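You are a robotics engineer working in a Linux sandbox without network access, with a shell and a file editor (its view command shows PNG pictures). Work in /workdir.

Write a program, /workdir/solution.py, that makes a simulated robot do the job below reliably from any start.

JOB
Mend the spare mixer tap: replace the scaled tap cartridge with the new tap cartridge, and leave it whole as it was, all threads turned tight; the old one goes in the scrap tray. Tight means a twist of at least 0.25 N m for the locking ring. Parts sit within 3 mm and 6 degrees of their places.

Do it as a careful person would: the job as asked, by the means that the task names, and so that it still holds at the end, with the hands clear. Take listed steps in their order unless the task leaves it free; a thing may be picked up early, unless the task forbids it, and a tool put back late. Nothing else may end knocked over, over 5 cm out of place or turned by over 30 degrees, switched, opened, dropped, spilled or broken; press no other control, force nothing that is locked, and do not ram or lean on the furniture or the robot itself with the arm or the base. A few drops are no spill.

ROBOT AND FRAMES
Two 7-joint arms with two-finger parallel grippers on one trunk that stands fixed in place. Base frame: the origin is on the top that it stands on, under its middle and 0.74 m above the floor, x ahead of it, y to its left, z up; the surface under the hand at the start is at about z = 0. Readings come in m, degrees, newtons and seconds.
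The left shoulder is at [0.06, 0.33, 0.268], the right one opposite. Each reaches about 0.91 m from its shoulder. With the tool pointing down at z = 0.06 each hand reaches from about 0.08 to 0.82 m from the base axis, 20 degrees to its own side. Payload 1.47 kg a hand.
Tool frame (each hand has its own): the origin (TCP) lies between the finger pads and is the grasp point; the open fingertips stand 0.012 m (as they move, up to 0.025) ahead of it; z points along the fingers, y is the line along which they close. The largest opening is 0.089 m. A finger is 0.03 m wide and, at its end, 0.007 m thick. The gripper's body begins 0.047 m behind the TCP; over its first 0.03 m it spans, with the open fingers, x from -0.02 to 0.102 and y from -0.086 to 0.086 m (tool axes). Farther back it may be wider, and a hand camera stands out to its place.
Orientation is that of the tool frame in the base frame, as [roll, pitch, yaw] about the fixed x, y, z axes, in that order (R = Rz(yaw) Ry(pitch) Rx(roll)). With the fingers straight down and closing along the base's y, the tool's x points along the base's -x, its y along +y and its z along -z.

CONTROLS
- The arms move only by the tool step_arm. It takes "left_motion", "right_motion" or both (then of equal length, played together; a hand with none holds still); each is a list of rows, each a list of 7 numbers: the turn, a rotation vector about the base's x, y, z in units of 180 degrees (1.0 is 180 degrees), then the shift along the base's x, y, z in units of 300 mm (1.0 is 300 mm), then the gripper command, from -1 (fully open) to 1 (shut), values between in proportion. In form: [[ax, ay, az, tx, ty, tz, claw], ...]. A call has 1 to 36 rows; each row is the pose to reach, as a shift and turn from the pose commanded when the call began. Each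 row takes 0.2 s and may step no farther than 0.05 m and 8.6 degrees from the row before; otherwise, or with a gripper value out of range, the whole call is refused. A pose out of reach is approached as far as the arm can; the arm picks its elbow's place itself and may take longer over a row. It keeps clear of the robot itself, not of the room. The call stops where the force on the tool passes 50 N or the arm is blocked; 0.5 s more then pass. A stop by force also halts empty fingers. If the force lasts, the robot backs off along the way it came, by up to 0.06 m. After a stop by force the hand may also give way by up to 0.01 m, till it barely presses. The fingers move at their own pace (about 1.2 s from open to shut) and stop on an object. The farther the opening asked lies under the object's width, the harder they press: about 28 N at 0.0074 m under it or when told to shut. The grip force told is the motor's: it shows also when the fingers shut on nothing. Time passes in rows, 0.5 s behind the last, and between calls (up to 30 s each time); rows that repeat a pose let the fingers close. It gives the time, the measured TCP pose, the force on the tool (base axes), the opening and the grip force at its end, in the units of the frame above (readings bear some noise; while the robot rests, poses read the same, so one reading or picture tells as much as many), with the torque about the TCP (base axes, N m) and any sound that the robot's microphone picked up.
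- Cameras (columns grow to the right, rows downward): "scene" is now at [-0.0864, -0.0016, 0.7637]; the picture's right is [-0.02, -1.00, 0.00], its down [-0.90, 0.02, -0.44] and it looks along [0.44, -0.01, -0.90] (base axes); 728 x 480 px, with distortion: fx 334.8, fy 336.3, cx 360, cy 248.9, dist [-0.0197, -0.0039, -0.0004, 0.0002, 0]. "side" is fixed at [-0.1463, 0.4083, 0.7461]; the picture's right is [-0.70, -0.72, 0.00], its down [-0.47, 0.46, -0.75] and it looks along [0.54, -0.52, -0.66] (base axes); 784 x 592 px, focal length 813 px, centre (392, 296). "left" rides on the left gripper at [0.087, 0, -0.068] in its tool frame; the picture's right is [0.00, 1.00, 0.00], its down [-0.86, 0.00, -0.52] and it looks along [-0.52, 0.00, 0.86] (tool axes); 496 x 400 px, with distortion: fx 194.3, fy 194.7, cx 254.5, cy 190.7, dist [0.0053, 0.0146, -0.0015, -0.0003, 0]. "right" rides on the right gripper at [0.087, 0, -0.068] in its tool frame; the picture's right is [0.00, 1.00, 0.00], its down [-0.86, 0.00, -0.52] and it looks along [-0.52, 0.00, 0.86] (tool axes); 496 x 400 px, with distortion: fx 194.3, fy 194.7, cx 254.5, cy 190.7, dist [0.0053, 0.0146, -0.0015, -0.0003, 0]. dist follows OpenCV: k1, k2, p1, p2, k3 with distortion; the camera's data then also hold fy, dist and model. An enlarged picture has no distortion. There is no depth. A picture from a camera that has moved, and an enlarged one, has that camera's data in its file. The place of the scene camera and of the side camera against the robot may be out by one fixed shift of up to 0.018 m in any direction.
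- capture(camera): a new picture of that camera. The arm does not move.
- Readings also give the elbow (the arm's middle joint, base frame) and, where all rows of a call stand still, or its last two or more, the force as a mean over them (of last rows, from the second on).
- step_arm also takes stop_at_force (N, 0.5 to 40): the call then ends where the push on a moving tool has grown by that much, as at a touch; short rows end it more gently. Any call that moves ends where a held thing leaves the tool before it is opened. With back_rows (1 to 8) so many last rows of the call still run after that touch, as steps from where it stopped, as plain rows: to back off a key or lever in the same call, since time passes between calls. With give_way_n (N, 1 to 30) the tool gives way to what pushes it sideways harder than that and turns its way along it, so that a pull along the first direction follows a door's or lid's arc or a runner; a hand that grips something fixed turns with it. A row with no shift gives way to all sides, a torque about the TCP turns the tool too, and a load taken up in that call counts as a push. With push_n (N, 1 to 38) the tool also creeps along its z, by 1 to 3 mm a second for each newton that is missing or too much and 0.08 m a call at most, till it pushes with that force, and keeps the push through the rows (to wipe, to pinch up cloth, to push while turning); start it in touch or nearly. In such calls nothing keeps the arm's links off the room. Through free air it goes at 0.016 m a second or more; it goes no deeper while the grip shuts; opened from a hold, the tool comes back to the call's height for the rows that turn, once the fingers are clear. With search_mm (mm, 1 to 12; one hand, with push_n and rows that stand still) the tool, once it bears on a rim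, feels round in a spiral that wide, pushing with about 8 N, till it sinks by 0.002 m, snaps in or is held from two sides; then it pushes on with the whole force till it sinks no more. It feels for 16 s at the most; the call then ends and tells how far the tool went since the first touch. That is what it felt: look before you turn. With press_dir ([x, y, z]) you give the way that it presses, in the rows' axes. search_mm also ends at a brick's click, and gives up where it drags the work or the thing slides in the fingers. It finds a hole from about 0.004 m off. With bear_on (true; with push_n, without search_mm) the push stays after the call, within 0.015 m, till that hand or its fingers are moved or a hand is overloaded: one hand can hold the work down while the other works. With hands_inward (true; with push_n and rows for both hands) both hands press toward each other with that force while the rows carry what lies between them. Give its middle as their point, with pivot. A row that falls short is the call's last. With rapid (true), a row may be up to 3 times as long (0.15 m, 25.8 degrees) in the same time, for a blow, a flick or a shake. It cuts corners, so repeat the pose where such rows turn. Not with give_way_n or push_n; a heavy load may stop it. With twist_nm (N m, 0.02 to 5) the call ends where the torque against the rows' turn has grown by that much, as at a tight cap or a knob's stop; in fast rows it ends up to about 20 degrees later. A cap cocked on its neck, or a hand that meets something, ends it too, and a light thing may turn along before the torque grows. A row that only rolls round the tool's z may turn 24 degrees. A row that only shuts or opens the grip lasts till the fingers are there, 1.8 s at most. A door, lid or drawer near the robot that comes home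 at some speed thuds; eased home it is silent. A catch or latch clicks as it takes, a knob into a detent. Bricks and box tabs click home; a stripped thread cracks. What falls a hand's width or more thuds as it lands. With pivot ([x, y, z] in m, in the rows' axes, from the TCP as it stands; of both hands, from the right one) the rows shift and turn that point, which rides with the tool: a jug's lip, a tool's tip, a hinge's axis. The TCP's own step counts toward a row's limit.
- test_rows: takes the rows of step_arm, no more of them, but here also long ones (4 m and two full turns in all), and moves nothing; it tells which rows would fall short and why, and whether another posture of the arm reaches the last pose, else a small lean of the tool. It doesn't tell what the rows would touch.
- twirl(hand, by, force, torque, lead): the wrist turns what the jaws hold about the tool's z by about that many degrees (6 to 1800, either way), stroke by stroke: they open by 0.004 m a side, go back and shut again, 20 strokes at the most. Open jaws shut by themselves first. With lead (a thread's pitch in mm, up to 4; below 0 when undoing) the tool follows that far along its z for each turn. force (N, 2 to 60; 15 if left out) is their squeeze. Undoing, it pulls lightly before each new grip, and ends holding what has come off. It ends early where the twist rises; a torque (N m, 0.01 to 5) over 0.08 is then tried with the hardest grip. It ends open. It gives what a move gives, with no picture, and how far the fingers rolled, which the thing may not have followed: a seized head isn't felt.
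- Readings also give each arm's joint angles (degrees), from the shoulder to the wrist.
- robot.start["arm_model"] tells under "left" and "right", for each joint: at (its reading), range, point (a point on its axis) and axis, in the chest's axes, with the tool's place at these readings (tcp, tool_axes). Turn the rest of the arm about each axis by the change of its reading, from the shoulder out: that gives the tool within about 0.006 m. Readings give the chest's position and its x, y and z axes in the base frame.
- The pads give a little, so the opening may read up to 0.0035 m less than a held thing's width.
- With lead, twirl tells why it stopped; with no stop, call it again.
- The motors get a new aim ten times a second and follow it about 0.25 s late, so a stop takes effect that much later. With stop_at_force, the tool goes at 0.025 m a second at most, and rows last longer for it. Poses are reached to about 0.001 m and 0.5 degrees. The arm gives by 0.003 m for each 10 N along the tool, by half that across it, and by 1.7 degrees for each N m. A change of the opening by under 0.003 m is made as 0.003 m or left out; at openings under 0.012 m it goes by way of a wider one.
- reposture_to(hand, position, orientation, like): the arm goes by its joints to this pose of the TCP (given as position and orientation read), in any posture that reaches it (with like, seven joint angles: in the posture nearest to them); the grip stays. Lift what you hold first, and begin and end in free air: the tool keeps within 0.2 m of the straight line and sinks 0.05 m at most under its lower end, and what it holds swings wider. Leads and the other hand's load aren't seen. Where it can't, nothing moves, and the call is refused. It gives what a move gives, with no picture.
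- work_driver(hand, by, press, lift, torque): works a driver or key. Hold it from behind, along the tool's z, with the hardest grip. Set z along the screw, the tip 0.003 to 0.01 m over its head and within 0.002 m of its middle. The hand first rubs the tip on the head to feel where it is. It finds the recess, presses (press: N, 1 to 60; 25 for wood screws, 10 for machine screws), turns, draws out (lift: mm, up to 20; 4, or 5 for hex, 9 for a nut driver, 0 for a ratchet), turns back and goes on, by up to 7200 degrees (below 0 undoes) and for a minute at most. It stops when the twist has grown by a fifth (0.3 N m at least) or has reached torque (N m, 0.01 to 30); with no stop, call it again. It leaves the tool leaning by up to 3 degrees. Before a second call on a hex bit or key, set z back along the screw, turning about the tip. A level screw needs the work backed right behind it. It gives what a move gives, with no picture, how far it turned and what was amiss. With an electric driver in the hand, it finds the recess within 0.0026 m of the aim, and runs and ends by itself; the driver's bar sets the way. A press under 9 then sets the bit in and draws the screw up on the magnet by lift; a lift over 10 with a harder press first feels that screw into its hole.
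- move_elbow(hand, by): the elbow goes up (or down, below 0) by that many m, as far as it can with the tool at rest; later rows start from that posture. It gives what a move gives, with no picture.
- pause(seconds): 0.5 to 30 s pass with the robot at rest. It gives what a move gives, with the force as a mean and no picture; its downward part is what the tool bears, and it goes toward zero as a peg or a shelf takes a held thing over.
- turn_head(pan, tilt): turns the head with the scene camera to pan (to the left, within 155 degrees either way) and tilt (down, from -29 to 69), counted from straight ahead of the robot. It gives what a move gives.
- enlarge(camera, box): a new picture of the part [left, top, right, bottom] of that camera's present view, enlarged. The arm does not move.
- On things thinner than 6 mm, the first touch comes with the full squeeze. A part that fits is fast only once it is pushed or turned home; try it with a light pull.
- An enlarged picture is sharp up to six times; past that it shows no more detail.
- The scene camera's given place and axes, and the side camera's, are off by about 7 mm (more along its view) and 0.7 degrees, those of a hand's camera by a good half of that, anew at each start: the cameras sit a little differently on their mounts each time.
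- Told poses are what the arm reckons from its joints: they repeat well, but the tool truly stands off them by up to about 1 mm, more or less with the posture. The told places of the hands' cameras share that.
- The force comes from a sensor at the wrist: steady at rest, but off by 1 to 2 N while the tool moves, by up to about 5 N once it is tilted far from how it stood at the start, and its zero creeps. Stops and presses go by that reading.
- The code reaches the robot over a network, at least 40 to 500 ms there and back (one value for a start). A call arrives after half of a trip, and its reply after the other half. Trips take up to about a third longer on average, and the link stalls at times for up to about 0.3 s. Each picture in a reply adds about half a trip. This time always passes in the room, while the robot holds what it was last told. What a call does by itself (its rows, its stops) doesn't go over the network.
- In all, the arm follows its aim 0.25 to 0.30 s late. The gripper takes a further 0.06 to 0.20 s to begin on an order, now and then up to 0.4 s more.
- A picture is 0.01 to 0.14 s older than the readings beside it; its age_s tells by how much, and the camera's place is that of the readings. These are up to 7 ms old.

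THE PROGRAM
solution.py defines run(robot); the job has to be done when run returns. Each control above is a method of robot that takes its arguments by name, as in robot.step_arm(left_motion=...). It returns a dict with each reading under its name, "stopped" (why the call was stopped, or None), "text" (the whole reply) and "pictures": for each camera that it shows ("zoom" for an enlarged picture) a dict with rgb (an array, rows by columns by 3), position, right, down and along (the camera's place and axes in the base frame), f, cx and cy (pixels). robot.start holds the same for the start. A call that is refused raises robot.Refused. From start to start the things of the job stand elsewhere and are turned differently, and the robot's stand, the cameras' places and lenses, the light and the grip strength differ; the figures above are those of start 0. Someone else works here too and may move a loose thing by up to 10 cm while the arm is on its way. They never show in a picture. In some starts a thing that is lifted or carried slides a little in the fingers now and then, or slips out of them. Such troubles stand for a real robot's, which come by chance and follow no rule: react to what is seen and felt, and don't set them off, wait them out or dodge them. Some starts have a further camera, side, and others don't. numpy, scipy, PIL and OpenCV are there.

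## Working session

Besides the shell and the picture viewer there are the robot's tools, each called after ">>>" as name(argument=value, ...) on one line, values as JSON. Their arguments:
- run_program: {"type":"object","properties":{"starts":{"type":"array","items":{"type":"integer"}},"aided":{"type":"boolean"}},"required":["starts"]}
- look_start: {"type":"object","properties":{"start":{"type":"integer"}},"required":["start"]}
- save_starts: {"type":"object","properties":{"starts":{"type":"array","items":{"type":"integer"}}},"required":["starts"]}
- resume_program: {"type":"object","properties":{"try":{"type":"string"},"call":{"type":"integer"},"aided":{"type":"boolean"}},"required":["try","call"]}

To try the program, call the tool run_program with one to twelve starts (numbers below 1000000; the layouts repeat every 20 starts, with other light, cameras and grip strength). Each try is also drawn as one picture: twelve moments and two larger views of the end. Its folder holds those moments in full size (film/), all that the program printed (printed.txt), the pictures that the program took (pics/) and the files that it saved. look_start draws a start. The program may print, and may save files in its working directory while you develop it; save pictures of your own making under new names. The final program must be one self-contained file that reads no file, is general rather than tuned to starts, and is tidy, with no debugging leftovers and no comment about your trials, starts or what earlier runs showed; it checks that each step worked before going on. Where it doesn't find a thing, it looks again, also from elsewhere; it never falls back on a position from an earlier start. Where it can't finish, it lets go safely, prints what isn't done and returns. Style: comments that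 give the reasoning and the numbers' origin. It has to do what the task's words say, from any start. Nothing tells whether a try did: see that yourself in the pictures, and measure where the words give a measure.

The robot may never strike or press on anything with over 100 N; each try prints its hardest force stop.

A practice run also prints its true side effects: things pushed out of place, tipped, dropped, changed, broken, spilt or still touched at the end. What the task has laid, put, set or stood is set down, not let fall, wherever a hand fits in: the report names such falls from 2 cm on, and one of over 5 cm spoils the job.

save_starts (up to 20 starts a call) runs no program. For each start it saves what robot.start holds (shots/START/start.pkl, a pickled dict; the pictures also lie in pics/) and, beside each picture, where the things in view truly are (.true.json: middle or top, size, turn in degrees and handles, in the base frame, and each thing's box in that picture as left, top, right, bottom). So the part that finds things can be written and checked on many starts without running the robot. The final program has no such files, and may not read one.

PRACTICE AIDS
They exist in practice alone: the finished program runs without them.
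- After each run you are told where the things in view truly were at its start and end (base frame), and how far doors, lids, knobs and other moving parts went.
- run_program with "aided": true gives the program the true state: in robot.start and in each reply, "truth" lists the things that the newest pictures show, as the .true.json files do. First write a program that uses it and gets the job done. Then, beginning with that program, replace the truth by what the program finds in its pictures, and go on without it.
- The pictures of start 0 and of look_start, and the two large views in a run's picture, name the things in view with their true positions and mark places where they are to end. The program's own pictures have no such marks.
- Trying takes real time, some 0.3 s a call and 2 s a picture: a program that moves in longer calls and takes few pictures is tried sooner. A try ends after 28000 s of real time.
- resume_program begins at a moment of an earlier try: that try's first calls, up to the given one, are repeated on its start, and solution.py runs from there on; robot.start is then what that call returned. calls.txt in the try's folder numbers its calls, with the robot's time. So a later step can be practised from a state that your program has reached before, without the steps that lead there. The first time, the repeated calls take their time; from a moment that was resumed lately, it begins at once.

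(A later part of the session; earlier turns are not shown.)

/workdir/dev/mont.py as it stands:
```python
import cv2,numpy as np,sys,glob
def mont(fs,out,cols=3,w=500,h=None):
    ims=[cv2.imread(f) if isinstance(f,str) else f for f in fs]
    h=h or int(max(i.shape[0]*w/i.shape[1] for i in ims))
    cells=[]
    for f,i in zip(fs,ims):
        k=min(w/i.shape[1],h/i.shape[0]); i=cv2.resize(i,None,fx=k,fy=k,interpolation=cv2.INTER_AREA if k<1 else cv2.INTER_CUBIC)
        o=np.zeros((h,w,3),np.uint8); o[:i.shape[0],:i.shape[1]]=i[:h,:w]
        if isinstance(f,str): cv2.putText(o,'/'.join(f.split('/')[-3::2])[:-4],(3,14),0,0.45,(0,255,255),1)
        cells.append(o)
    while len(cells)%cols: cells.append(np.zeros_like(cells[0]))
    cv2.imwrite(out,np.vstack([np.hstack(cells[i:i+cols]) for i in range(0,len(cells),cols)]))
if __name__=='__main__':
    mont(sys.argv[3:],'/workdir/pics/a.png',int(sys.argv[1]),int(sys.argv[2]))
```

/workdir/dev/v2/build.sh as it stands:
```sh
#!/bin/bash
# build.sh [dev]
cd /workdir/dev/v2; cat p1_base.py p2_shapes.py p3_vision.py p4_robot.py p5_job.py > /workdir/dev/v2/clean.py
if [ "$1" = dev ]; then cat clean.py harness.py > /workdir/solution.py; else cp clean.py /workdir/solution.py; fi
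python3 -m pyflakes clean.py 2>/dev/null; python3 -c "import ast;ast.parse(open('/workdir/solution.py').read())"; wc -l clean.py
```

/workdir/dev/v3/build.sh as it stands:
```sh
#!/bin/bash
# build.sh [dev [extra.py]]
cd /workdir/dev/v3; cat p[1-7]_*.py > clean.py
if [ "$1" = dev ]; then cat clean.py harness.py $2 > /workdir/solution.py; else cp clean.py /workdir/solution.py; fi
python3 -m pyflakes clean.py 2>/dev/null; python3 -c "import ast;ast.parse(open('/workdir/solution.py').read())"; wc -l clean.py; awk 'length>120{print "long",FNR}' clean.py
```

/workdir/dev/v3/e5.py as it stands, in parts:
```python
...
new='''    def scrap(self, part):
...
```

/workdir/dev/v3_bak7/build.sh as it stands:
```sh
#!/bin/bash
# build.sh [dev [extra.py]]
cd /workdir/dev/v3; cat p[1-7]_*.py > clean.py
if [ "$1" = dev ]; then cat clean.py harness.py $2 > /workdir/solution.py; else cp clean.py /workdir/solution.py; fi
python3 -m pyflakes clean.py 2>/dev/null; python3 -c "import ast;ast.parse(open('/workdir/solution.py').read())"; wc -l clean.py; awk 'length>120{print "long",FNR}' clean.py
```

>>> run_program(starts=[140,141,142,143,145,146,148,149,150,153,154,158], aided=true)

```text
start 140: the program ran to its end; ended at 727 s after 214 calls; force stops 0; side effects: none; picture: runs/053_start140/film.png
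truly, at the start (base frame, m): spare mixer tap middle [0.246, 0.057, 0.074], turned -90.0 degrees; new tap cartridge middle [0.339, 0.224, 0.042], turned -92.0 degrees; dome cover middle [0.246, 0.087, 0.148], turned -90.0 degrees; tap handle middle [0.246, 0.053, 0.182], turned -90.0 degrees; scrap tray top [0.278, -0.184, 0.004], turned -87.0 degrees; parts tray middle [0.286, 0.28, 0.006], turned -92.0 degrees; leaflet middle [0.548, 0.03, 0.133], turned -81.0 degrees
truly, at the end (base frame, m): spare mixer tap middle [0.246, 0.057, 0.074], turned -89.0 degrees; new tap cartridge middle [0.339, 0.224, 0.042], turned -92.0 degrees; dome cover middle [0.246, 0.087, 0.148], turned -89.0 degrees; tap handle middle [0.397, 0.001, 0.016], turned -60.0 degrees; scaled tap cartridge middle [0.246, 0.087, 0.15], turned -89.0 degrees; scrap tray top [0.278, -0.184, 0.004], turned -87.0 degrees; parts tray middle [0.286, 0.28, 0.006], turned -92.0 degrees; scrap tray middle [0.278, -0.184, 0.006], turned -87.0 degrees
ok tap handle

start 141: the program ran to its end; ended at 441 s after 203 calls; force stops 0; side effects: none; picture: runs/053_start141/film.png
truly, at the start (base frame, m): spare mixer tap middle [0.292, 0.102, 0.074], turned -110.0 degrees; new tap cartridge middle [0.399, 0.294, 0.042], turned -99.0 degrees; dome cover middle [0.303, 0.13, 0.148], turned -110.0 degrees; tap handle middle [0.291, 0.098, 0.182], turned -110.0 degrees; scrap tray top [0.337, -0.159, 0.004], turned -90.0 degrees; leaflet middle [0.596, 0.117, 0.133], turned -90.0 degrees; scrap tray middle [0.337, -0.159, 0.006], turned -90.0 degrees; parts tray middle [0.353, 0.357, 0.006], turned -99.0 degrees
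truly, at the end (base frame, m): spare mixer tap middle [0.292, 0.102, 0.074], turned -110.0 degrees; new tap cartridge middle [0.399, 0.294, 0.042], turned -99.0 degrees; dome cover middle [0.303, 0.13, 0.148], turned -110.0 degrees; tap handle middle [0.435, 0.021, 0.016], turned -61.0 degrees; scaled tap cartridge middle [0.303, 0.13, 0.15], turned -110.0 degrees; scrap tray top [0.337, -0.159, 0.004], turned -90.0 degrees; parts tray middle [0.353, 0.357, 0.006], turned -99.0 degrees
ok tap handle

start 142: the program ran to its end; ended at 410 s after 197 calls; force stops 0; side effects: none; picture: runs/053_start142/film.png
truly, at the start (base frame, m): spare mixer tap middle [0.26, 0.052, 0.074], turned -109.0 degrees; new tap cartridge middle [0.424, 0.22, 0.042], turned -89.0 degrees; dome cover middle [0.269, 0.08, 0.148], turned -109.0 degrees; tap handle middle [0.259, 0.048, 0.182], turned -109.0 degrees; scrap tray top [0.334, -0.206, 0.004], turned -100.0 degrees; parts tray middle [0.368, 0.274, 0.006], turned -89.0 degrees; leaflet middle [0.61, 0.047, 0.133], turned -86.0 degrees
truly, at the end (base frame, m): spare mixer tap middle [0.26, 0.051, 0.074], turned -107.0 degrees; new tap cartridge middle [0.424, 0.22, 0.042], turned -89.0 degrees; dome cover middle [0.269, 0.08, 0.148], turned -107.0 degrees; tap handle middle [0.404, -0.018, 0.016], turned -62.0 degrees; scaled tap cartridge middle [0.269, 0.08, 0.15], turned -107.0 degrees; scrap tray top [0.334, -0.206, 0.004], turned -100.0 degrees; parts tray middle [0.368, 0.274, 0.006], turned -89.0 degrees; scrap tray middle [0.334, -0.206, 0.006], turned -100.0 degrees
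ok tap handle

start 143: the program ran to its end; ended at 2669 s after 604 calls; force stops 0; side effects: none; picture: runs/053_start143/film.png
truly, at the start (base frame, m): spare mixer tap middle [0.322, 0.151, 0.074], turned -83.0 degrees; new tap cartridge middle [0.315, 0.37, 0.042], turned -85.0 degrees; dome cover middle [0.318, 0.181, 0.148], turned -83.0 degrees; tap handle middle [0.322, 0.147, 0.182], turned -83.0 degrees; scrap tray top [0.234, -0.105, 0.004], turned -78.0 degrees; leaflet middle [0.514, 0.119, 0.133], turned -92.0 degrees; parts tray middle [0.255, 0.42, 0.006], turned -85.0 degrees; scrap tray middle [0.234, -0.105, 0.006], turned -78.0 degrees
truly, at the end (base frame, m): spare mixer tap middle [0.321, 0.151, 0.074], turned -83.0 degrees; new tap cartridge middle [0.315, 0.37, 0.042], turned -85.0 degrees; dome cover middle [0.318, 0.181, 0.148], turned -83.0 degrees; tap handle middle [0.454, 0.409, 0.016], turned 0.0 degrees; scaled tap cartridge middle [0.318, 0.181, 0.15], turned -83.0 degrees; scrap tray top [0.234, -0.105, 0.004], turned -78.0 degrees; parts tray middle [0.255, 0.42, 0.006], turned -85.0 degrees
ok tap handle

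start 145: the program ran to its end; ended at 395 s after 175 calls; force stops 0; side effects: none; picture: runs/053_start145/film.png
truly, at the start (base frame, m): spare mixer tap middle [0.261, 0.042, 0.074], turned -96.0 degrees; new tap cartridge middle [0.377, 0.239, 0.042], turned -77.0 degrees; dome cover middle [0.264, 0.072, 0.148], turned -96.0 degrees; tap handle middle [0.261, 0.039, 0.182], turned -96.0 degrees; scrap tray top [0.309, -0.178, 0.004], turned -94.0 degrees; scrap tray middle [0.309, -0.178, 0.006], turned -94.0 degrees; leaflet middle [0.568, 0.146, 0.133], turned -87.0 degrees; parts tray middle [0.311, 0.281, 0.006], turned -77.0 degrees
truly, at the end (base frame, m): spare mixer tap middle [0.261, 0.042, 0.074], turned -96.0 degrees; new tap cartridge middle [0.377, 0.239, 0.042], turned -77.0 degrees; dome cover middle [0.264, 0.072, 0.148], turned -96.0 degrees; tap handle middle [0.393, 0.031, 0.016], turned 120.0 degrees; scaled tap cartridge middle [0.264, 0.072, 0.15], turned -96.0 degrees; scrap tray top [0.309, -0.178, 0.004], turned -94.0 degrees; parts tray middle [0.311, 0.281, 0.006], turned -77.0 degrees; scrap tray middle [0.309, -0.178, 0.006], turned -94.0 degrees
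ok tap handle

start 146: the program ran to its end; ended at 3319 s after 694 calls; force stops 0; side effects: none; picture: runs/053_start146/film.png
truly, at the start (base frame, m): spare mixer tap middle [0.406, 0.09, 0.074], turned -92.0 degrees; new tap cartridge middle [0.39, 0.26, 0.042], turned -92.0 degrees; dome cover middle [0.407, 0.12, 0.148], turned -92.0 degrees; tap handle middle [0.406, 0.086, 0.182], turned -92.0 degrees; scrap tray top [0.33, -0.172, 0.004], turned -111.0 degrees; scrap tray middle [0.33, -0.172, 0.006], turned -111.0 degrees; parts tray middle [0.337, 0.316, 0.006], turned -92.0 degrees; leaflet middle [0.597, 0.145, 0.133], turned -89.0 degrees
truly, at the end (base frame, m): spare mixer tap middle [0.406, 0.09, 0.074], turned -91.0 degrees; new tap cartridge middle [0.39, 0.26, 0.042], turned -92.0 degrees; dome cover middle [0.407, 0.12, 0.148], turned -91.0 degrees; tap handle middle [0.519, 0.102, 0.048], turned 13.0 degrees; scaled tap cartridge middle [0.407, 0.12, 0.15], turned -91.0 degrees; scrap tray top [0.33, -0.172, 0.004], turned -111.0 degrees; parts tray middle [0.337, 0.316, 0.006], turned -92.0 degrees
FAIL tap handle the tap handle was not found

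start 148: the program ran to its end; ended at 550 s after 197 calls; force stops 0; side effects: none; picture: runs/053_start148/film.png
truly, at the start (base frame, m): spare mixer tap middle [0.263, 0.054, 0.074], turned -77.0 degrees; new tap cartridge middle [0.388, 0.231, 0.042], turned -88.0 degrees; dome cover middle [0.256, 0.083, 0.148], turned -77.0 degrees; tap handle middle [0.264, 0.051, 0.182], turned -77.0 degrees; scrap tray top [0.358, -0.222, 0.004], turned -95.0 degrees; parts tray middle [0.331, 0.284, 0.006], turned -88.0 degrees; scrap tray middle [0.358, -0.222, 0.006], turned -95.0 degrees; leaflet middle [0.613, 0.121, 0.133], turned -94.0 degrees
truly, at the end (base frame, m): spare mixer tap middle [0.263, 0.054, 0.074], turned -77.0 degrees; new tap cartridge middle [0.388, 0.231, 0.042], turned -88.0 degrees; dome cover middle [0.256, 0.083, 0.148], turned -77.0 degrees; tap handle middle [0.431, 0.076, 0.016], turned -26.0 degrees; scaled tap cartridge middle [0.256, 0.083, 0.15], turned -77.0 degrees; scrap tray top [0.358, -0.222, 0.004], turned -95.0 degrees; parts tray middle [0.331, 0.284, 0.006], turned -88.0 degrees; scrap tray middle [0.358, -0.222, 0.006], turned -95.0 degrees
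ok tap handle

start 149: the program ran to its end; ended at 747 s after 268 calls; force stops 0; side effects: none; picture: runs/053_start149/film.png
truly, at the start (base frame, m): spare mixer tap middle [0.305, 0.041, 0.074], turned -76.0 degrees; new tap cartridge middle [0.382, 0.27, 0.042], turned -80.0 degrees; dome cover middle [0.298, 0.071, 0.148], turned -76.0 degrees; tap handle middle [0.306, 0.038, 0.182], turned -76.0 degrees; scrap tray top [0.292, -0.204, 0.004], turned -85.0 degrees; leaflet middle [0.563, -0.001, 0.133], turned -93.0 degrees; scrap tray middle [0.292, -0.204, 0.006], turned -85.0 degrees
truly, at the end (base frame, m): spare mixer tap middle [0.305, 0.041, 0.074], turned -76.0 degrees; new tap cartridge middle [0.382, 0.27, 0.042], turned -80.0 degrees; dome cover middle [0.298, 0.071, 0.148], turned -76.0 degrees; tap handle middle [0.504, 0.351, 0.016], turned 0.0 degrees; scaled tap cartridge middle [0.298, 0.071, 0.15], turned -76.0 degrees; scrap tray top [0.292, -0.204, 0.004], turned -85.0 degrees; parts tray middle [0.318, 0.314, 0.006], turned -80.0 degrees; scrap tray middle [0.292, -0.204, 0.006], turned -85.0 degrees
ok tap handle

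start 150: the program ran to its end; ended at 4101 s after 852 calls; force stops 0; side effects: none; picture: runs/053_start150/film.png
truly, at the start (base frame, m): spare mixer tap middle [0.351, -0.065, 0.074], turned -90.0 degrees; new tap cartridge middle [0.328, 0.123, 0.042], turned -97.0 degrees; dome cover middle [0.351, -0.035, 0.148], turned -90.0 degrees; tap handle middle [0.351, -0.069, 0.182], turned -90.0 degrees; scrap tray top [0.296, -0.281, 0.004], turned -96.0 degrees; leaflet middle [0.539, -0.126, 0.133], turned -89.0 degrees; scrap tray middle [0.296, -0.281, 0.006], turned -96.0 degrees; parts tray middle [0.28, 0.184, 0.006], turned -97.0 degrees
truly, at the end (base frame, m): spare mixer tap middle [0.351, -0.065, 0.074], turned -90.0 degrees; new tap cartridge middle [0.328, 0.123, 0.042], turned -97.0 degrees; dome cover middle [0.351, -0.035, 0.148], turned -90.0 degrees; tap handle middle [0.41, -0.086, 0.043], turned 168.0 degrees; scaled tap cartridge middle [0.351, -0.035, 0.15], turned -90.0 degrees; scrap tray top [0.296, -0.281, 0.004], turned -96.0 degrees; scrap tray middle [0.296, -0.281, 0.006], turned -96.0 degrees; parts tray middle [0.28, 0.184, 0.006], turned -97.0 degrees
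FAIL tap handle the tap handle lay where no hand could grip it

start 153: the program ran to its end; ended at 513 s after 191 calls; force stops 0; side effects: none; picture: runs/053_start153/film.png
truly, at the start (base frame, m): spare mixer tap middle [0.234, 0.003, 0.074], turned -104.0 degrees; new tap cartridge middle [0.427, 0.194, 0.042], turned -96.0 degrees; dome cover middle [0.241, 0.032, 0.148], turned -104.0 degrees; tap handle middle [0.233, -0.001, 0.182], turned -104.0 degrees; scrap tray top [0.37, -0.26, 0.004], turned -88.0 degrees; leaflet middle [0.606, -0.101, 0.133], turned -96.0 degrees; parts tray middle [0.378, 0.255, 0.006], turned -96.0 degrees
truly, at the end (base frame, m): spare mixer tap middle [0.234, 0.003, 0.074], turned -104.0 degrees; new tap cartridge middle [0.427, 0.195, 0.042], turned -96.0 degrees; dome cover middle [0.241, 0.032, 0.148], turned -104.0 degrees; tap handle middle [0.408, 0.003, 0.016], turned -31.0 degrees; scaled tap cartridge middle [0.241, 0.032, 0.15], turned -104.0 degrees; scrap tray top [0.37, -0.26, 0.004], turned -88.0 degrees; scrap tray middle [0.37, -0.26, 0.006], turned -88.0 degrees; parts tray middle [0.377, 0.256, 0.006], turned -96.0 degrees
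ok tap handle

start 154: the program ran to its end; ended at 440 s after 174 calls; force stops 0; side effects: none; picture: runs/053_start154/film.png
truly, at the start (base frame, m): spare mixer tap middle [0.335, -0.008, 0.074], turned -41.0 degrees; new tap cartridge middle [0.378, 0.184, 0.042], turned -97.0 degrees; dome cover middle [0.312, 0.012, 0.148], turned -41.0 degrees; tap handle middle [0.337, -0.01, 0.182], turned -41.0 degrees; scrap tray top [0.295, -0.245, 0.004], turned -91.0 degrees; leaflet middle [0.566, -0.036, 0.133], turned -92.0 degrees; scrap tray middle [0.295, -0.245, 0.006], turned -91.0 degrees
truly, at the end (base frame, m): spare mixer tap middle [0.335, -0.008, 0.074], turned -41.0 degrees; new tap cartridge middle [0.378, 0.184, 0.042], turned -97.0 degrees; dome cover middle [0.312, 0.012, 0.148], turned -41.0 degrees; tap handle middle [0.174, -0.079, 0.016], turned -120.0 degrees; scaled tap cartridge middle [0.312, 0.012, 0.15], turned -41.0 degrees; scrap tray top [0.295, -0.245, 0.004], turned -91.0 degrees; parts tray middle [0.33, 0.245, 0.006], turned -97.0 degrees; scrap tray middle [0.295, -0.245, 0.006], turned -91.0 degrees
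ok tap handle

start 158: the program ran to its end; ended at 390 s after 172 calls; force stops 0; side effects: none; picture: runs/053_start158/film.png
truly, at the start (base frame, m): spare mixer tap middle [0.267, 0.063, 0.074], turned -85.0 degrees; new tap cartridge middle [0.408, 0.251, 0.042], turned -89.0 degrees; dome cover middle [0.264, 0.093, 0.148], turned -85.0 degrees; tap handle middle [0.267, 0.06, 0.182], turned -85.0 degrees; scrap tray top [0.335, -0.161, 0.004], turned -94.0 degrees; leaflet middle [0.599, -0.013, 0.133], turned -97.0 degrees; parts tray middle [0.352, 0.305, 0.006], turned -89.0 degrees; scrap tray middle [0.335, -0.161, 0.006], turned -94.0 degrees
truly, at the end (base frame, m): spare mixer tap middle [0.267, 0.063, 0.074], turned -85.0 degrees; new tap cartridge middle [0.407, 0.251, 0.042], turned -90.0 degrees; dome cover middle [0.264, 0.093, 0.148], turned -85.0 degrees; tap handle middle [0.439, 0.116, 0.016], turned 29.0 degrees; scaled tap cartridge middle [0.264, 0.093, 0.15], turned -85.0 degrees; scrap tray top [0.335, -0.161, 0.004], turned -94.0 degrees; parts tray middle [0.35, 0.306, 0.006], turned -90.0 degrees
ok tap handle
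```

```bash
cd /workdir/dev/v3; ./build.sh; diff /workdir/dev/solution_050.py /workdir/solution.py; python3 brief.py 053
```

```text
2148 clean.py
900a901
> TABLE_WIDTH = 1.2       # as the head sees it; the hands do not go down beyond, where nothing is known
950,952c951,955
<         """Which points are neither in a loose part, nor by more than leeway in the wall or under the
<         leaflet. That leans back by 27 degrees, and a falling part may shift it."""
<         vacant = np.ones(points.shape[:-1], bool)
---
>         """Which points are over the table, and neither in a loose part, nor by more than leeway in an
>         arm's post, in the wall or under the leaflet. That leans back by 27 degrees."""
>         vacant = np.abs(points[..., 1]) < TABLE_WIDTH / 2
>         for arm in self.arms:
>             vacant &= apart(points, arm.shoulder) > 0.07 - leeway
1217a1221
>         self.leaflet = None     # the leaflet's pose as the head last saw it
1278a1283,1293
>     def follow_leaflet(self):
>         """A falling part may shift the leaflet. The step from one view of the head's to the next
>         tells by how much, free of that camera's error."""
>         pose = self.scene.around.get(LEAFLET)
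>         if pose:
>             view, stances = self.overview(0, LEAFLET), yaws(pose.yaw - 12, pose.yaw + 13, 4)
>             match = view.search(LEAFLET, stances, grid(pose.pos, 0.05, 0.005), 0.005, sliding(0.003, 2), 0.0015, 2)[0]
>             if match.score > 0.35:
>                 self.scene.around[LEAFLET] = match.pose @ (self.leaflet or match.pose).inverse() @ pose
>                 self.leaflet = match.pose
> 
1341a1357
>         self.follow_leaflet()
1570a1587
>         self.scout.follow_leaflet()
053_start140 
  D tap ; 144:F(82,-149,31/180)=T(78,-183,16/180) ; hand_ ; 194:F(389,90,0/0)=T(390,57,16/0) ; ok
053_start141 
  D tap ; 110:F(229,166,31/180)=T(217,134,16/180) ; 141:F(396,18,31/180)=T(421,39,16/180) ; hand_ ; 180:F(410,40,0/0)=T(426,68,16/0) ; ok
053_start142 60:tap handle is not on tap ; 79:F(fit)=T(259,48,182/0) ; 
  D tap ; 146:F(198,173,0/0)=T(183,150,16/0) ; 174:F(390,8,0/0)=T(406,-20,16/0) ; ok
053_start143 
  D tap ; 245:F(400,178,36/121)=T(432,168,53/122) ; nudge ; 251:left hand met something on its way ; 388:F(401,176,34/122)=T(433,168,52/123) ; 397:tap handle lay where no hand could gri ; 434:F(390,114,22/90)=T(406,80,17/90) ; 492:F(453,-16,52/70)=T(405,17,17/90) ; 509:F(391,51,22/90)=T(405,17,17/90) ; nudge ; 539:F(380,-10,22/90)=T(399,-42,17/90) ; hand_ ; 582:F(437,-143,0/0)=T(454,-172,16/0) ; ok
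053_start145 
  D tap ; 113:F(442,58,31/180)=T(449,91,16/180) ; hand_ ; 154:F(410,0,0/0)=T(396,32,16/0) ; ok
053_start146 
  D tap ; 166:F(489,88,66/108)=T(519,102,48/90) ; 172:tap handle is not where it was ; 339:F(392,113,172/62)=T(519,102,48/90) ; 527:F(267,253,9/62)=T(519,102,48/90) ; nudge ; 533:right hand met something on its way ; FAIL
053_start148 
  D tap ; 131:F(476,37,22/90)=T(486,1,17/90) ; hand_ ; 173:F(410,91,0/0)=T(394,62,16/0) ; ok
053_start149 
  D tap ; 120:F(424,48,36/146)=T(388,44,41/147) ; hand_ ; 161:F(189,-19,0/0)=T(173,10,16/0) ; 181:F(215,-12,0/0)=T(193,12,16/0) ; 197:tap handle did not come down on a leve ; 223:F(548,280,0/0)=T(519,296,16/0) ; 249:F(420,182,0/0)=T(420,147,16/0) ; ok
053_start150 
  D tap ; 262:F(652,71,50/86)=T(410,-86,43/60) ; nudge ; 264:tap handle lay where no hand could gri ; 420:F(434,-117,70/111)=T(410,-86,43/60) ; 488:F(324,557,18/94)=T(410,-86,43/60) ; 550:F(269,561,24/94)=T(410,-86,43/60) ; 616:F(276,552,11/94)=T(410,-86,43/60) ; 779:F(357,-68,75/132)=T(410,-86,43/60) ; nudge ; 781:tap handle lay where no hand could gri ; 850:F(342,-69,67/165)=T(410,-86,43/60) ; FAIL
053_start153 
  D tap ; 131:F(479,130,35/152)=T(449,118,20/152) ; hand_ ; 171:F(358,-41,0/0)=T(388,-24,16/0) ; ok
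053_start154 
  D tap ; 108:F(441,128,31/180)=T(453,160,16/180) ; hand_ ; 152:F(190,-58,0/0)=T(173,-87,16/0) ; ok
053_start158 
  D tap ; 109:F(276,256,35/180)=T(301,281,20/180) ; hand_ ; 151:F(410,90,0/0)=T(426,119,16/0) ; ok
```

>>> run_program(starts=[160,161,162,163,164,165,166,167,168,169,170,171])

```text
start 160: the program ran to its end; ended at 845 s after 515 calls; force stops 0; side effects: none; picture: runs/054_start160/film.png
truly, at the start (base frame, m): spare mixer tap middle [0.246, 0.057, 0.074], turned -90.0 degrees; new tap cartridge middle [0.339, 0.224, 0.042], turned -92.0 degrees; dome cover middle [0.246, 0.087, 0.148], turned -90.0 degrees; tap handle middle [0.246, 0.054, 0.182], turned -90.0 degrees; scrap tray top [0.278, -0.184, 0.004], turned -87.0 degrees; leaflet middle [0.548, 0.03, 0.133], turned -81.0 degrees; scrap tray middle [0.278, -0.184, 0.006], turned -87.0 degrees; parts tray middle [0.286, 0.28, 0.006], turned -92.0 degrees
truly, at the end (base frame, m): spare mixer tap middle [0.245, 0.056, 0.074], turned -90.0 degrees; new tap cartridge middle [0.245, 0.087, 0.15], turned -130.0 degrees; dome cover middle [0.245, 0.086, 0.148], turned -22.0 degrees; tap handle middle [0.245, 0.053, 0.182], turned -89.0 degrees; scaled tap cartridge middle [0.278, -0.182, 0.042], turned -120.0 degrees; scrap tray top [0.278, -0.184, 0.004], turned -87.0 degrees; parts tray middle [0.286, 0.28, 0.006], turned -92.0 degrees; scrap tray middle [0.278, -0.184, 0.006], turned -87.0 degrees
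The tap has its new cartridge and is whole again; the old one is in the scrap tray.

start 161: the program ran to its end; ended at 913 s after 474 calls; force stops 0; side effects: none; picture: runs/054_start161/film.png
truly, at the start (base frame, m): spare mixer tap middle [0.292, 0.102, 0.074], turned -110.0 degrees; new tap cartridge middle [0.399, 0.294, 0.042], turned -99.0 degrees; dome cover middle [0.303, 0.13, 0.148], turned -110.0 degrees; tap handle middle [0.291, 0.098, 0.182], turned -110.0 degrees; scrap tray top [0.337, -0.159, 0.004], turned -90.0 degrees; parts tray middle [0.353, 0.357, 0.006], turned -99.0 degrees; leaflet middle [0.596, 0.117, 0.133], turned -90.0 degrees
truly, at the end (base frame, m): spare mixer tap middle [0.295, 0.102, 0.074], turned -108.0 degrees; new tap cartridge middle [0.305, 0.13, 0.15], turned -137.0 degrees; dome cover middle [0.305, 0.131, 0.148], turned 153.0 degrees; tap handle middle [0.294, 0.099, 0.182], turned -109.0 degrees; scaled tap cartridge middle [0.338, -0.156, 0.042], turned 119.0 degrees; scrap tray top [0.337, -0.159, 0.004], turned -90.0 degrees; parts tray middle [0.353, 0.357, 0.006], turned -99.0 degrees
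The tap has its new cartridge and is whole again; the old one is in the scrap tray.

start 162: the program ran to its end; ended at 797 s after 479 calls; force stops 0; side effects: none; picture: runs/054_start162/film.png
truly, at the start (base frame, m): spare mixer tap middle [0.26, 0.052, 0.074], turned -109.0 degrees; new tap cartridge middle [0.424, 0.22, 0.042], turned -89.0 degrees; dome cover middle [0.269, 0.08, 0.148], turned -109.0 degrees; tap handle middle [0.258, 0.048, 0.182], turned -109.0 degrees; scrap tray top [0.334, -0.205, 0.004], turned -100.0 degrees
truly, at the end (base frame, m): spare mixer tap middle [0.26, 0.052, 0.074], turned -109.0 degrees; new tap cartridge middle [0.269, 0.08, 0.15], turned -125.0 degrees; locking ring middle [0.269, 0.08, 0.146], turned -111.0 degrees; dome cover middle [0.269, 0.08, 0.148], turned 118.0 degrees; tap handle middle [0.259, 0.048, 0.182], turned -108.0 degrees; scaled tap cartridge middle [0.335, -0.205, 0.042], turned -88.0 degrees; scrap tray top [0.334, -0.205, 0.004], turned -100.0 degrees; parts tray middle [0.368, 0.274, 0.006], turned -89.0 degrees; scrap tray middle [0.334, -0.205, 0.006], turned -100.0 degrees
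The tap has its new cartridge and is whole again; the old one is in the scrap tray.

start 163: the program ran to its end; ended at 941 s after 497 calls; force stops 0; side effects: none; picture: runs/054_start163/film.png
truly, at the start (base frame, m): spare mixer tap middle [0.322, 0.151, 0.074], turned -83.0 degrees; new tap cartridge middle [0.315, 0.37, 0.042], turned -85.0 degrees; dome cover middle [0.318, 0.181, 0.148], turned -83.0 degrees; tap handle middle [0.322, 0.147, 0.182], turned -83.0 degrees; scrap tray top [0.234, -0.105, 0.004], turned -78.0 degrees; leaflet middle [0.514, 0.119, 0.133], turned -92.0 degrees
truly, at the end (base frame, m): spare mixer tap middle [0.322, 0.151, 0.074], turned -83.0 degrees; new tap cartridge middle [0.319, 0.181, 0.15], turned -130.0 degrees; dome cover middle [0.318, 0.181, 0.148], turned 54.0 degrees; tap handle middle [0.321, 0.147, 0.182], turned -85.0 degrees; scaled tap cartridge middle [0.235, -0.1, 0.042], turned 150.0 degrees; scrap tray top [0.234, -0.105, 0.004], turned -78.0 degrees; parts tray middle [0.255, 0.42, 0.006], turned -85.0 degrees
The tap has its new cartridge and is whole again; the old one is in the scrap tray.

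start 164: the program ran to its end; ended at 865 s after 449 calls; force stops 0; side effects: none; picture: runs/054_start164/film.png
truly, at the start (base frame, m): spare mixer tap middle [0.315, -0.009, 0.074], turned -84.0 degrees; new tap cartridge middle [0.322, 0.209, 0.042], turned -80.0 degrees; dome cover middle [0.312, 0.021, 0.148], turned -84.0 degrees; tap handle middle [0.316, -0.012, 0.182], turned -84.0 degrees; scrap tray top [0.258, -0.226, 0.004], turned -88.0 degrees; leaflet middle [0.515, 0.049, 0.133], turned -85.0 degrees; parts tray middle [0.259, 0.254, 0.006], turned -80.0 degrees; scrap tray middle [0.258, -0.226, 0.006], turned -88.0 degrees
truly, at the end (base frame, m): spare mixer tap middle [0.316, -0.008, 0.074], turned -83.0 degrees; new tap cartridge middle [0.312, 0.022, 0.15], turned -101.0 degrees; locking ring middle [0.312, 0.022, 0.146], turned -50.0 degrees; dome cover middle [0.312, 0.022, 0.148], turned -90.0 degrees; tap handle middle [0.316, -0.012, 0.182], turned -83.0 degrees; scaled tap cartridge middle [0.26, -0.223, 0.042], turned 148.0 degrees; scrap tray top [0.258, -0.226, 0.004], turned -88.0 degrees; parts tray middle [0.259, 0.254, 0.006], turned -80.0 degrees; scrap tray middle [0.258, -0.226, 0.006], turned -88.0 degrees
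The tap has its new cartridge and is whole again; the old one is in the scrap tray.

start 165: the program ran to its end; ended at 1055 s after 500 calls; force stops 0; side effects: none; picture: runs/054_start165/film.png
truly, at the start (base frame, m): spare mixer tap middle [0.261, 0.042, 0.074], turned -96.0 degrees; new tap cartridge middle [0.377, 0.239, 0.042], turned -77.0 degrees; dome cover middle [0.264, 0.072, 0.148], turned -96.0 degrees; tap handle middle [0.261, 0.039, 0.182], turned -96.0 degrees; scrap tray top [0.309, -0.178, 0.004], turned -94.0 degrees; leaflet middle [0.568, 0.146, 0.133], turned -87.0 degrees; parts tray middle [0.311, 0.281, 0.006], turned -77.0 degrees; scrap tray middle [0.309, -0.178, 0.006], turned -94.0 degrees
truly, at the end (base frame, m): spare mixer tap middle [0.261, 0.042, 0.074], turned -96.0 degrees; new tap cartridge middle [0.264, 0.073, 0.15], turned -51.0 degrees; locking ring middle [0.264, 0.072, 0.146], turned -98.0 degrees; dome cover middle [0.264, 0.072, 0.148], turned 85.0 degrees; tap handle middle [0.261, 0.039, 0.182], turned -95.0 degrees; scaled tap cartridge middle [0.309, -0.177, 0.042], turned -177.0 degrees; scrap tray top [0.309, -0.178, 0.004], turned -94.0 degrees; parts tray middle [0.311, 0.281, 0.006], turned -77.0 degrees; scrap tray middle [0.309, -0.178, 0.006], turned -94.0 degrees
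The tap has its new cartridge and is whole again; the old one is in the scrap tray.

start 166: the program ran to its end; ended at 769 s after 473 calls; force stops 0; side effects: none; picture: runs/054_start166/film.png
truly, at the start (base frame, m): spare mixer tap middle [0.406, 0.089, 0.074], turned -92.0 degrees; new tap cartridge middle [0.39, 0.259, 0.042], turned -92.0 degrees; dome cover middle [0.407, 0.12, 0.148], turned -92.0 degrees; tap handle middle [0.406, 0.086, 0.182], turned -92.0 degrees; scrap tray top [0.33, -0.172, 0.004], turned -111.0 degrees; leaflet middle [0.597, 0.145, 0.133], turned -89.0 degrees; parts tray middle [0.337, 0.316, 0.006], turned -92.0 degrees; scrap tray middle [0.33, -0.172, 0.006], turned -111.0 degrees
truly, at the end (base frame, m): spare mixer tap middle [0.406, 0.09, 0.074], turned -91.0 degrees; new tap cartridge middle [0.406, 0.12, 0.15], turned -109.0 degrees; locking ring middle [0.407, 0.12, 0.146], turned -93.0 degrees; dome cover middle [0.407, 0.12, 0.148], turned -166.0 degrees; tap handle middle [0.407, 0.086, 0.182], turned -91.0 degrees; scaled tap cartridge middle [0.331, -0.172, 0.042], turned 180.0 degrees; scrap tray top [0.33, -0.172, 0.004], turned -111.0 degrees; parts tray middle [0.337, 0.316, 0.006], turned -92.0 degrees
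The tap has its new cartridge and is whole again; the old one is in the scrap tray.

start 167: the program ran to its end; ended at 842 s after 446 calls; force stops 0; side effects: none; picture: runs/054_start167/film.png
truly, at the start (base frame, m): spare mixer tap middle [0.298, -0.06, 0.074], turned -96.0 degrees; new tap cartridge middle [0.383, 0.115, 0.042], turned -91.0 degrees; dome cover middle [0.301, -0.03, 0.148], turned -96.0 degrees; tap handle middle [0.298, -0.064, 0.182], turned -96.0 degrees; scrap tray top [0.344, -0.321, 0.004], turned -109.0 degrees; leaflet middle [0.598, 0.001, 0.133], turned -86.0 degrees; scrap tray middle [0.344, -0.321, 0.006], turned -109.0 degrees
truly, at the end (base frame, m): spare mixer tap middle [0.298, -0.06, 0.074], turned -96.0 degrees; new tap cartridge middle [0.301, -0.03, 0.15], turned -117.0 degrees; dome cover middle [0.302, -0.03, 0.148], turned 155.0 degrees; tap handle middle [0.298, -0.063, 0.182], turned -96.0 degrees; scaled tap cartridge middle [0.325, -0.259, 0.042], turned -58.0 degrees; scrap tray top [0.344, -0.321, 0.004], turned -109.0 degrees; scrap tray middle [0.344, -0.321, 0.006], turned -109.0 degrees
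The tap has its new cartridge and is whole again; the old one is in the scrap tray.

start 168: the program ran to its end; ended at 855 s after 471 calls; force stops 0; side effects: none; picture: runs/054_start168/film.png
truly, at the start (base frame, m): spare mixer tap middle [0.263, 0.054, 0.074], turned -77.0 degrees; new tap cartridge middle [0.388, 0.231, 0.042], turned -88.0 degrees; dome cover middle [0.256, 0.083, 0.148], turned -77.0 degrees; tap handle middle [0.264, 0.051, 0.182], turned -77.0 degrees; scrap tray top [0.358, -0.222, 0.004], turned -95.0 degrees; parts tray middle [0.331, 0.284, 0.006], turned -88.0 degrees; leaflet middle [0.613, 0.121, 0.133], turned -94.0 degrees; scrap tray middle [0.358, -0.222, 0.006], turned -95.0 degrees
truly, at the end (base frame, m): spare mixer tap middle [0.263, 0.054, 0.074], turned -77.0 degrees; new tap cartridge middle [0.256, 0.084, 0.15], turned -125.0 degrees; locking ring middle [0.256, 0.084, 0.146], turned -81.0 degrees; dome cover middle [0.256, 0.084, 0.148], turned 155.0 degrees; tap handle middle [0.264, 0.051, 0.182], turned -76.0 degrees; scaled tap cartridge middle [0.358, -0.219, 0.042], turned -150.0 degrees; scrap tray top [0.358, -0.222, 0.004], turned -95.0 degrees; parts tray middle [0.331, 0.284, 0.006], turned -88.0 degrees; scrap tray middle [0.358, -0.222, 0.006], turned -95.0 degrees
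The tap has its new cartridge and is whole again; the old one is in the scrap tray.

start 169: the program ran to its end; ended at 890 s after 509 calls; force stops 0; side effects: none; picture: runs/054_start169/film.png
truly, at the start (base frame, m): spare mixer tap middle [0.305, 0.041, 0.074], turned -76.0 degrees; new tap cartridge middle [0.382, 0.269, 0.042], turned -80.0 degrees; dome cover middle [0.298, 0.071, 0.148], turned -76.0 degrees; tap handle middle [0.306, 0.038, 0.182], turned -76.0 degrees; scrap tray top [0.292, -0.204, 0.004], turned -85.0 degrees; parts tray middle [0.318, 0.314, 0.006], turned -80.0 degrees; leaflet middle [0.563, -0.002, 0.133], turned -93.0 degrees
truly, at the end (base frame, m): spare mixer tap middle [0.305, 0.041, 0.074], turned -76.0 degrees; new tap cartridge middle [0.298, 0.071, 0.15], turned -112.0 degrees; locking ring middle [0.298, 0.071, 0.146], turned -79.0 degrees; dome cover middle [0.298, 0.071, 0.148], turned 2.0 degrees; tap handle middle [0.306, 0.038, 0.182], turned -75.0 degrees; scaled tap cartridge middle [0.292, -0.204, 0.042], turned -114.0 degrees; scrap tray top [0.292, -0.204, 0.004], turned -85.0 degrees; parts tray middle [0.318, 0.314, 0.006], turned -80.0 degrees; scrap tray middle [0.292, -0.204, 0.006], turned -85.0 degrees
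The tap has its new cartridge and is whole again; the old one is in the scrap tray.

start 170: the program ran to its end; ended at 834 s after 490 calls; force stops 0; side effects: none; picture: runs/054_start170/film.png
truly, at the start (base frame, m): spare mixer tap middle [0.351, -0.065, 0.074], turned -90.0 degrees; new tap cartridge middle [0.328, 0.123, 0.042], turned -97.0 degrees; dome cover middle [0.351, -0.035, 0.148], turned -90.0 degrees; tap handle middle [0.351, -0.069, 0.182], turned -90.0 degrees; scrap tray top [0.296, -0.281, 0.004], turned -96.0 degrees; leaflet middle [0.539, -0.126, 0.133], turned -89.0 degrees; scrap tray middle [0.296, -0.281, 0.006], turned -96.0 degrees; parts tray middle [0.28, 0.184, 0.006], turned -97.0 degrees
truly, at the end (base frame, m): spare mixer tap middle [0.352, -0.065, 0.074], turned -90.0 degrees; new tap cartridge middle [0.351, -0.035, 0.15], turned -104.0 degrees; dome cover middle [0.351, -0.035, 0.148], turned 142.0 degrees; tap handle middle [0.352, -0.069, 0.182], turned -89.0 degrees; scaled tap cartridge middle [0.3, -0.249, 0.042], turned -90.0 degrees; scrap tray top [0.296, -0.281, 0.004], turned -96.0 degrees; scrap tray middle [0.296, -0.281, 0.006], turned -96.0 degrees; parts tray middle [0.28, 0.184, 0.006], turned -97.0 degrees
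The tap has its new cartridge and is whole again; the old one is in the scrap tray.

start 171: the program ran to its end; ended at 1077 s after 535 calls; force stops 0; side effects: none; picture: runs/054_start171/film.png
truly, at the start (base frame, m): spare mixer tap middle [0.168, 0.056, 0.074], turned -107.0 degrees; new tap cartridge middle [0.333, 0.225, 0.042], turned -93.0 degrees; dome cover middle [0.177, 0.085, 0.148], turned -107.0 degrees; tap handle middle [0.167, 0.053, 0.182], turned -107.0 degrees; scrap tray top [0.28, -0.213, 0.004], turned -99.0 degrees; leaflet middle [0.549, -0.033, 0.133], turned -82.0 degrees; parts tray middle [0.281, 0.283, 0.006], turned -93.0 degrees; scrap tray middle [0.28, -0.213, 0.006], turned -99.0 degrees
truly, at the end (base frame, m): spare mixer tap middle [0.168, 0.057, 0.074], turned -106.0 degrees; new tap cartridge middle [0.177, 0.086, 0.15], turned -143.0 degrees; locking ring middle [0.177, 0.086, 0.146], turned 100.0 degrees; dome cover middle [0.177, 0.086, 0.148], turned -51.0 degrees; tap handle middle [0.168, 0.053, 0.182], turned -106.0 degrees; scaled tap cartridge middle [0.28, -0.211, 0.042], turned -149.0 degrees; scrap tray top [0.28, -0.213, 0.004], turned -99.0 degrees; parts tray middle [0.281, 0.283, 0.006], turned -93.0 degrees; scrap tray middle [0.28, -0.213, 0.006], turned -99.0 degrees
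The tap has its new cartridge and is whole again; the old one is in the scrap tray.
```

```bash
cd /workdir/runs; cmp 054_start160/solution.py ../solution.py && echo "solution.py is the one that ran"; grep -nE "open\(|pickle|imwrite|truth|import os" ../solution.py; for d in 054_*; do echo "$d pauses: $(grep pause $d/calls.txt | awk '{printf "%s ",$1}') | $(ls $d/pics/*.png | xargs -n1 basename | awk -F_ '$1>55' | sed 's/.png//;s/_zoom/z/;s/_left/L/;s/_scene/S/' | tr '\n' ' ')"; done; python3 - <<'E'
from PIL import Image, ImageDraw
import glob
ds=sorted(glob.glob('054_*'))
W=400;H=270
out=Image.new('RGB',(W*3,H*4))
for i,d in enumerate(ds):
    im=Image.open(sorted(glob.glob(d+'/film/11_*'))[0]).convert('RGB'); w,h=im.size
    c=im.crop((int(w*.18),int(h*.2),int(w*.82),int(h*.85))).resize((W,H),Image.LANCZOS)
    ImageDraw.Draw(c).text((4,4),d,fill=(0,0,0))
    out.paste(c,((i%3)*W,(i//3)*H))
out.save('/workdir/pics/ends054.png')
E
```

```text
solution.py is the one that ran
054_start160 pauses: 453  | 064z 072z 090z 098z 102z 108z 125z 132z 135z 142z 198z 204z 207z 212z 253L 254z 260z 263z 268L 272z 283z 285z 329z 334z 343z 346z 360z 409z 414z 423z 426z 450z 455z 464z 465z 467z 498z 503L 504z 508z 513z 559z 560z 
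054_start161 pauses:  | 058S 059S 068z 078z 100z 106z 109z 115z 130z 136z 139z 146z 188z 193z 197z 202z 243L 244z 250z 253z 258L 263z 273z 275z 321z 325z 334z 336z 348z 357z 405z 410z 417z 419z 460z 464z 472z 473z 475z 520z 521z 
054_start162 pauses:  | 063z 072z 091z 097z 101z 107z 124z 130z 134z 141z 181z 187z 190z 195z 238L 239z 245z 248z 253L 258z 266z 269z 315z 319z 330z 332z 348z 400z 405z 413z 415z 460z 464z 474z 475z 477z 523z 524z 
054_start163 pauses: 367  | 059S 060S 069z 078z 095z 101z 105z 112z 133z 140z 143z 150z 190z 196z 199z 205z 245L 246z 251z 255z 260L 264z 274z 276z 322z 326z 334z 336z 350z 405z 410z 418S 419S 423L 424z 428z 435z 437z 481z 485z 494z 495z 497z 544z 545z 
054_start164 pauses:  | 064z 072z 087z 094z 097z 103z 120z 126z 129z 136z 177z 183z 186z 191z 228L 229z 235z 238z 243L 248z 255z 257z 304z 308z 317z 319z 329z 337z 390z 394z 402z 404z 445z 451z 459z 460z 462z 493z 494z 
054_start165 pauses: 223  | 056S 057S 066z 075z 090z 097z 100z 106z 120z 126z 129z 136z 177z 183z 186z 192z 235L 236z 242z 245z 250L 255z 266S 267S 271L 272z 276z 282z 287z 293S 294S 298L 299z 303z 312z 314z 360z 365z 374z 376z 391z 444z 449z 458z 460z 498z 502z 511z 512z 514z 548z 549z 
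054_start166 pauses:  | 057S 058S 067z 075z 096z 102z 105z 111z 129z 135z 138z 145z 189z 194z 198z 203z 244L 245z 251z 254z 259L 264z 272z 274z 321z 325z 335z 337z 352z 402z 408z 417z 419z 448z 452z 460z 461z 463z 517z 518z 
054_start167 pauses:  | 064z 073z 087z 094z 097z 103z 116z 122z 125z 132z 176z 182z 185z 190z 232L 233z 238z 241z 246L 251z 259z 262z 310z 315z 323z 325z 336z 345z 396z 400z 410z 412z 441z 445z 455z 456z 458z 490z 491z 
054_start168 pauses:  | 065z 073z 090z 096z 100z 106z 123z 129z 132z 139z 180z 186z 189z 194z 230L 231z 237z 240z 245L 250z 258z 261z 308z 313z 323z 325z 340z 397z 401z 409z 411z 452z 457z 464z 465z 467z 515z 516z 
054_start169 pauses: 152 330  | 063z 071z 088z 096z 100z 106z 122z 128z 131z 139z 196L 197z 201z 209z 220z 231z 237z 240z 245z 284L 285z 290z 293z 298L 303z 312z 314z 359z 364z 377S 378S 382L 383z 387z 395z 397z 413z 467z 471z 480z 482z 508z 512z 521z 522z 524z 555z 556z 
054_start170 pauses:  | 056S 065z 073z 091z 098z 101z 107z 122z 128z 131z 137z 191z 196z 199z 205z 245L 246z 251z 254z 259L 264z 273z 276z 322z 326z 336z 338z 355z 411z 415z 423z 425z 470z 474z 482z 483z 485z 533z 534z 
054_start171 pauses: 282  | 056S 068z 077z 096z 104z 107z 113z 127z 134z 137z 144z 184z 190z 193z 199z 241L 242z 248z 251z 256L 261z 269z 271z 317z 321z 328S 329S 333L 334z 344z 350z 351z 360z 366S 367S 371L 372z 376z 386z 388z 403z 458z 463z 474z 476z 521z 525z 534z 535z 537z 583z 584z 
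```

View /workdir/pics/ends054.png

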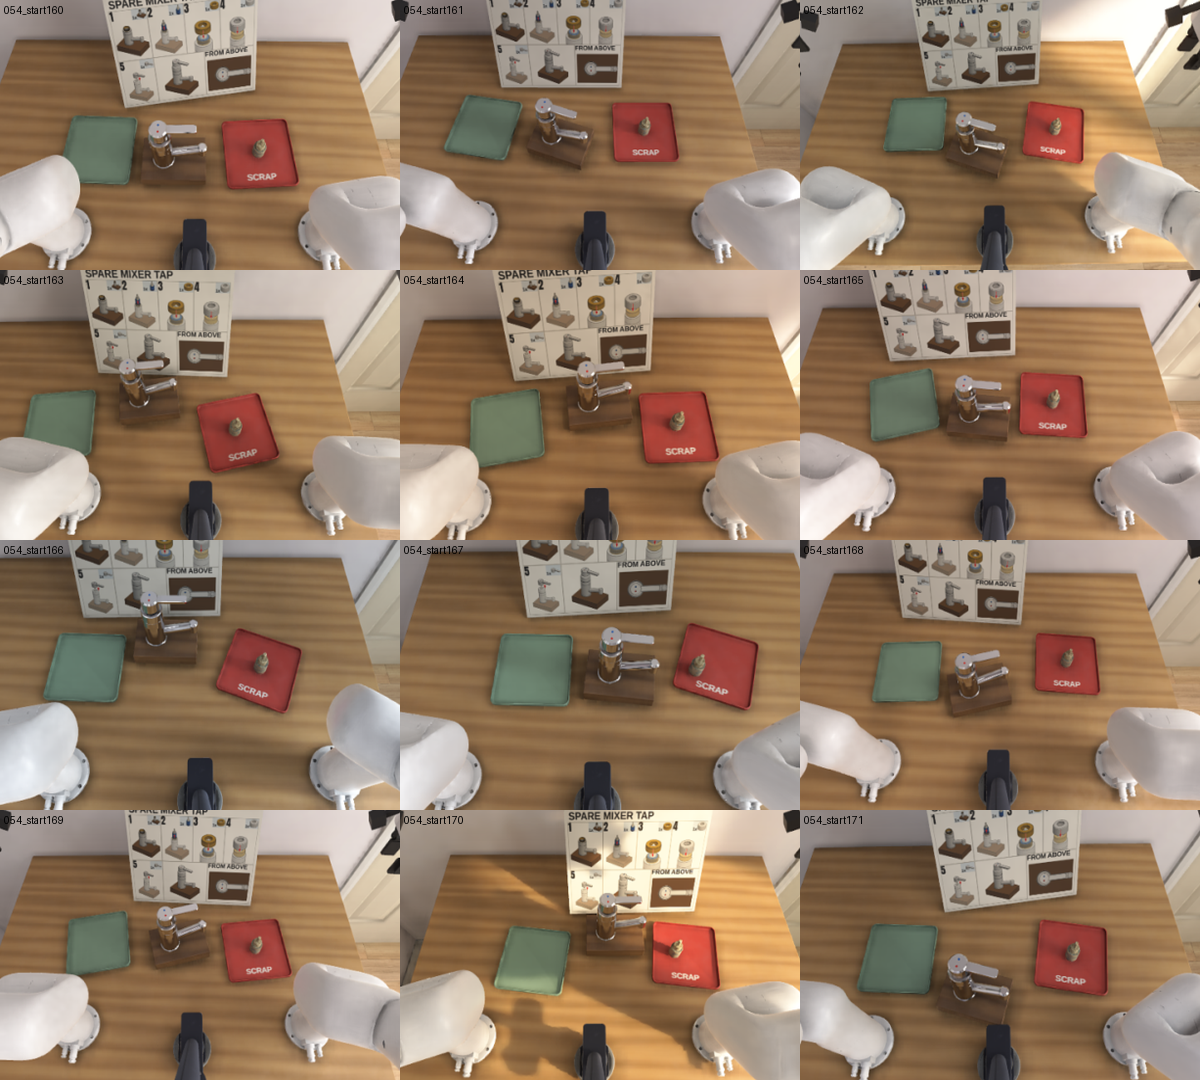

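```bash
cd /workdir/runs; for s in 160:453 163:367 165:223 169:152 169:330 171:282; do d=054_start${s%:*}; k=${s#*:}; echo "$d: $(sed -n "$((k-9)),$((k+3))p" $d/calls.txt | awk '{printf "%s:%s ",$1,$4}')"; done; python3 /workdir/dev/mont.py 5 280 054_start160/pics/{467_zoom,498_zoom,503_left,504_zoom,508_zoom}.png 054_start163/pics/{405_zoom,410_zoom,423_left,424_zoom,428_zoom}.png 054_start165/pics/{255_zoom,271_left,272_zoom,276_zoom,299_zoom}.png 054_start169/pics/{139_zoom,201_zoom,364_zoom,382_left,387_zoom}.png 054_start171/pics/{321_zoom,333_left,334_zoom,344_zoom,372_zoom}.png
```

```text
054_start160: 444:step_arm 445:step_arm 446:step_arm 447:step_arm 448:step_arm 449:step_arm 450:step_arm 451:step_arm 452:enlarge 453:pause 454:test_rows 455:step_arm 456:step_arm 
054_start163: 358:step_arm 359:step_arm 360:enlarge 361:test_rows 362:step_arm 363:step_arm 364:enlarge 365:step_arm 366:step_arm 367:pause 368:step_arm 369:step_arm 370:step_arm 
054_start165: 214:capture 215:test_rows 216:step_arm 217:step_arm 218:enlarge 219:step_arm 220:step_arm 221:step_arm 222:step_arm 223:pause 224:step_arm 225:step_arm 226:step_arm 
054_start169: 143:step_arm 144:step_arm 145:step_arm 146:step_arm 147:step_arm 148:step_arm 149:step_arm 150:step_arm 151:step_arm 152:pause 153:step_arm 154:step_arm 155:step_arm 
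054_start169: 321:step_arm 322:step_arm 323:enlarge 324:step_arm 325:step_arm 326:step_arm 327:step_arm 328:step_arm 329:step_arm 330:pause 331:step_arm 332:step_arm 333:step_arm 
054_start171: 273:step_arm 274:step_arm 275:step_arm 276:step_arm 277:enlarge 278:test_rows 279:step_arm 280:step_arm 281:enlarge 282:pause 283:step_arm 284:step_arm 285:step_arm 
```

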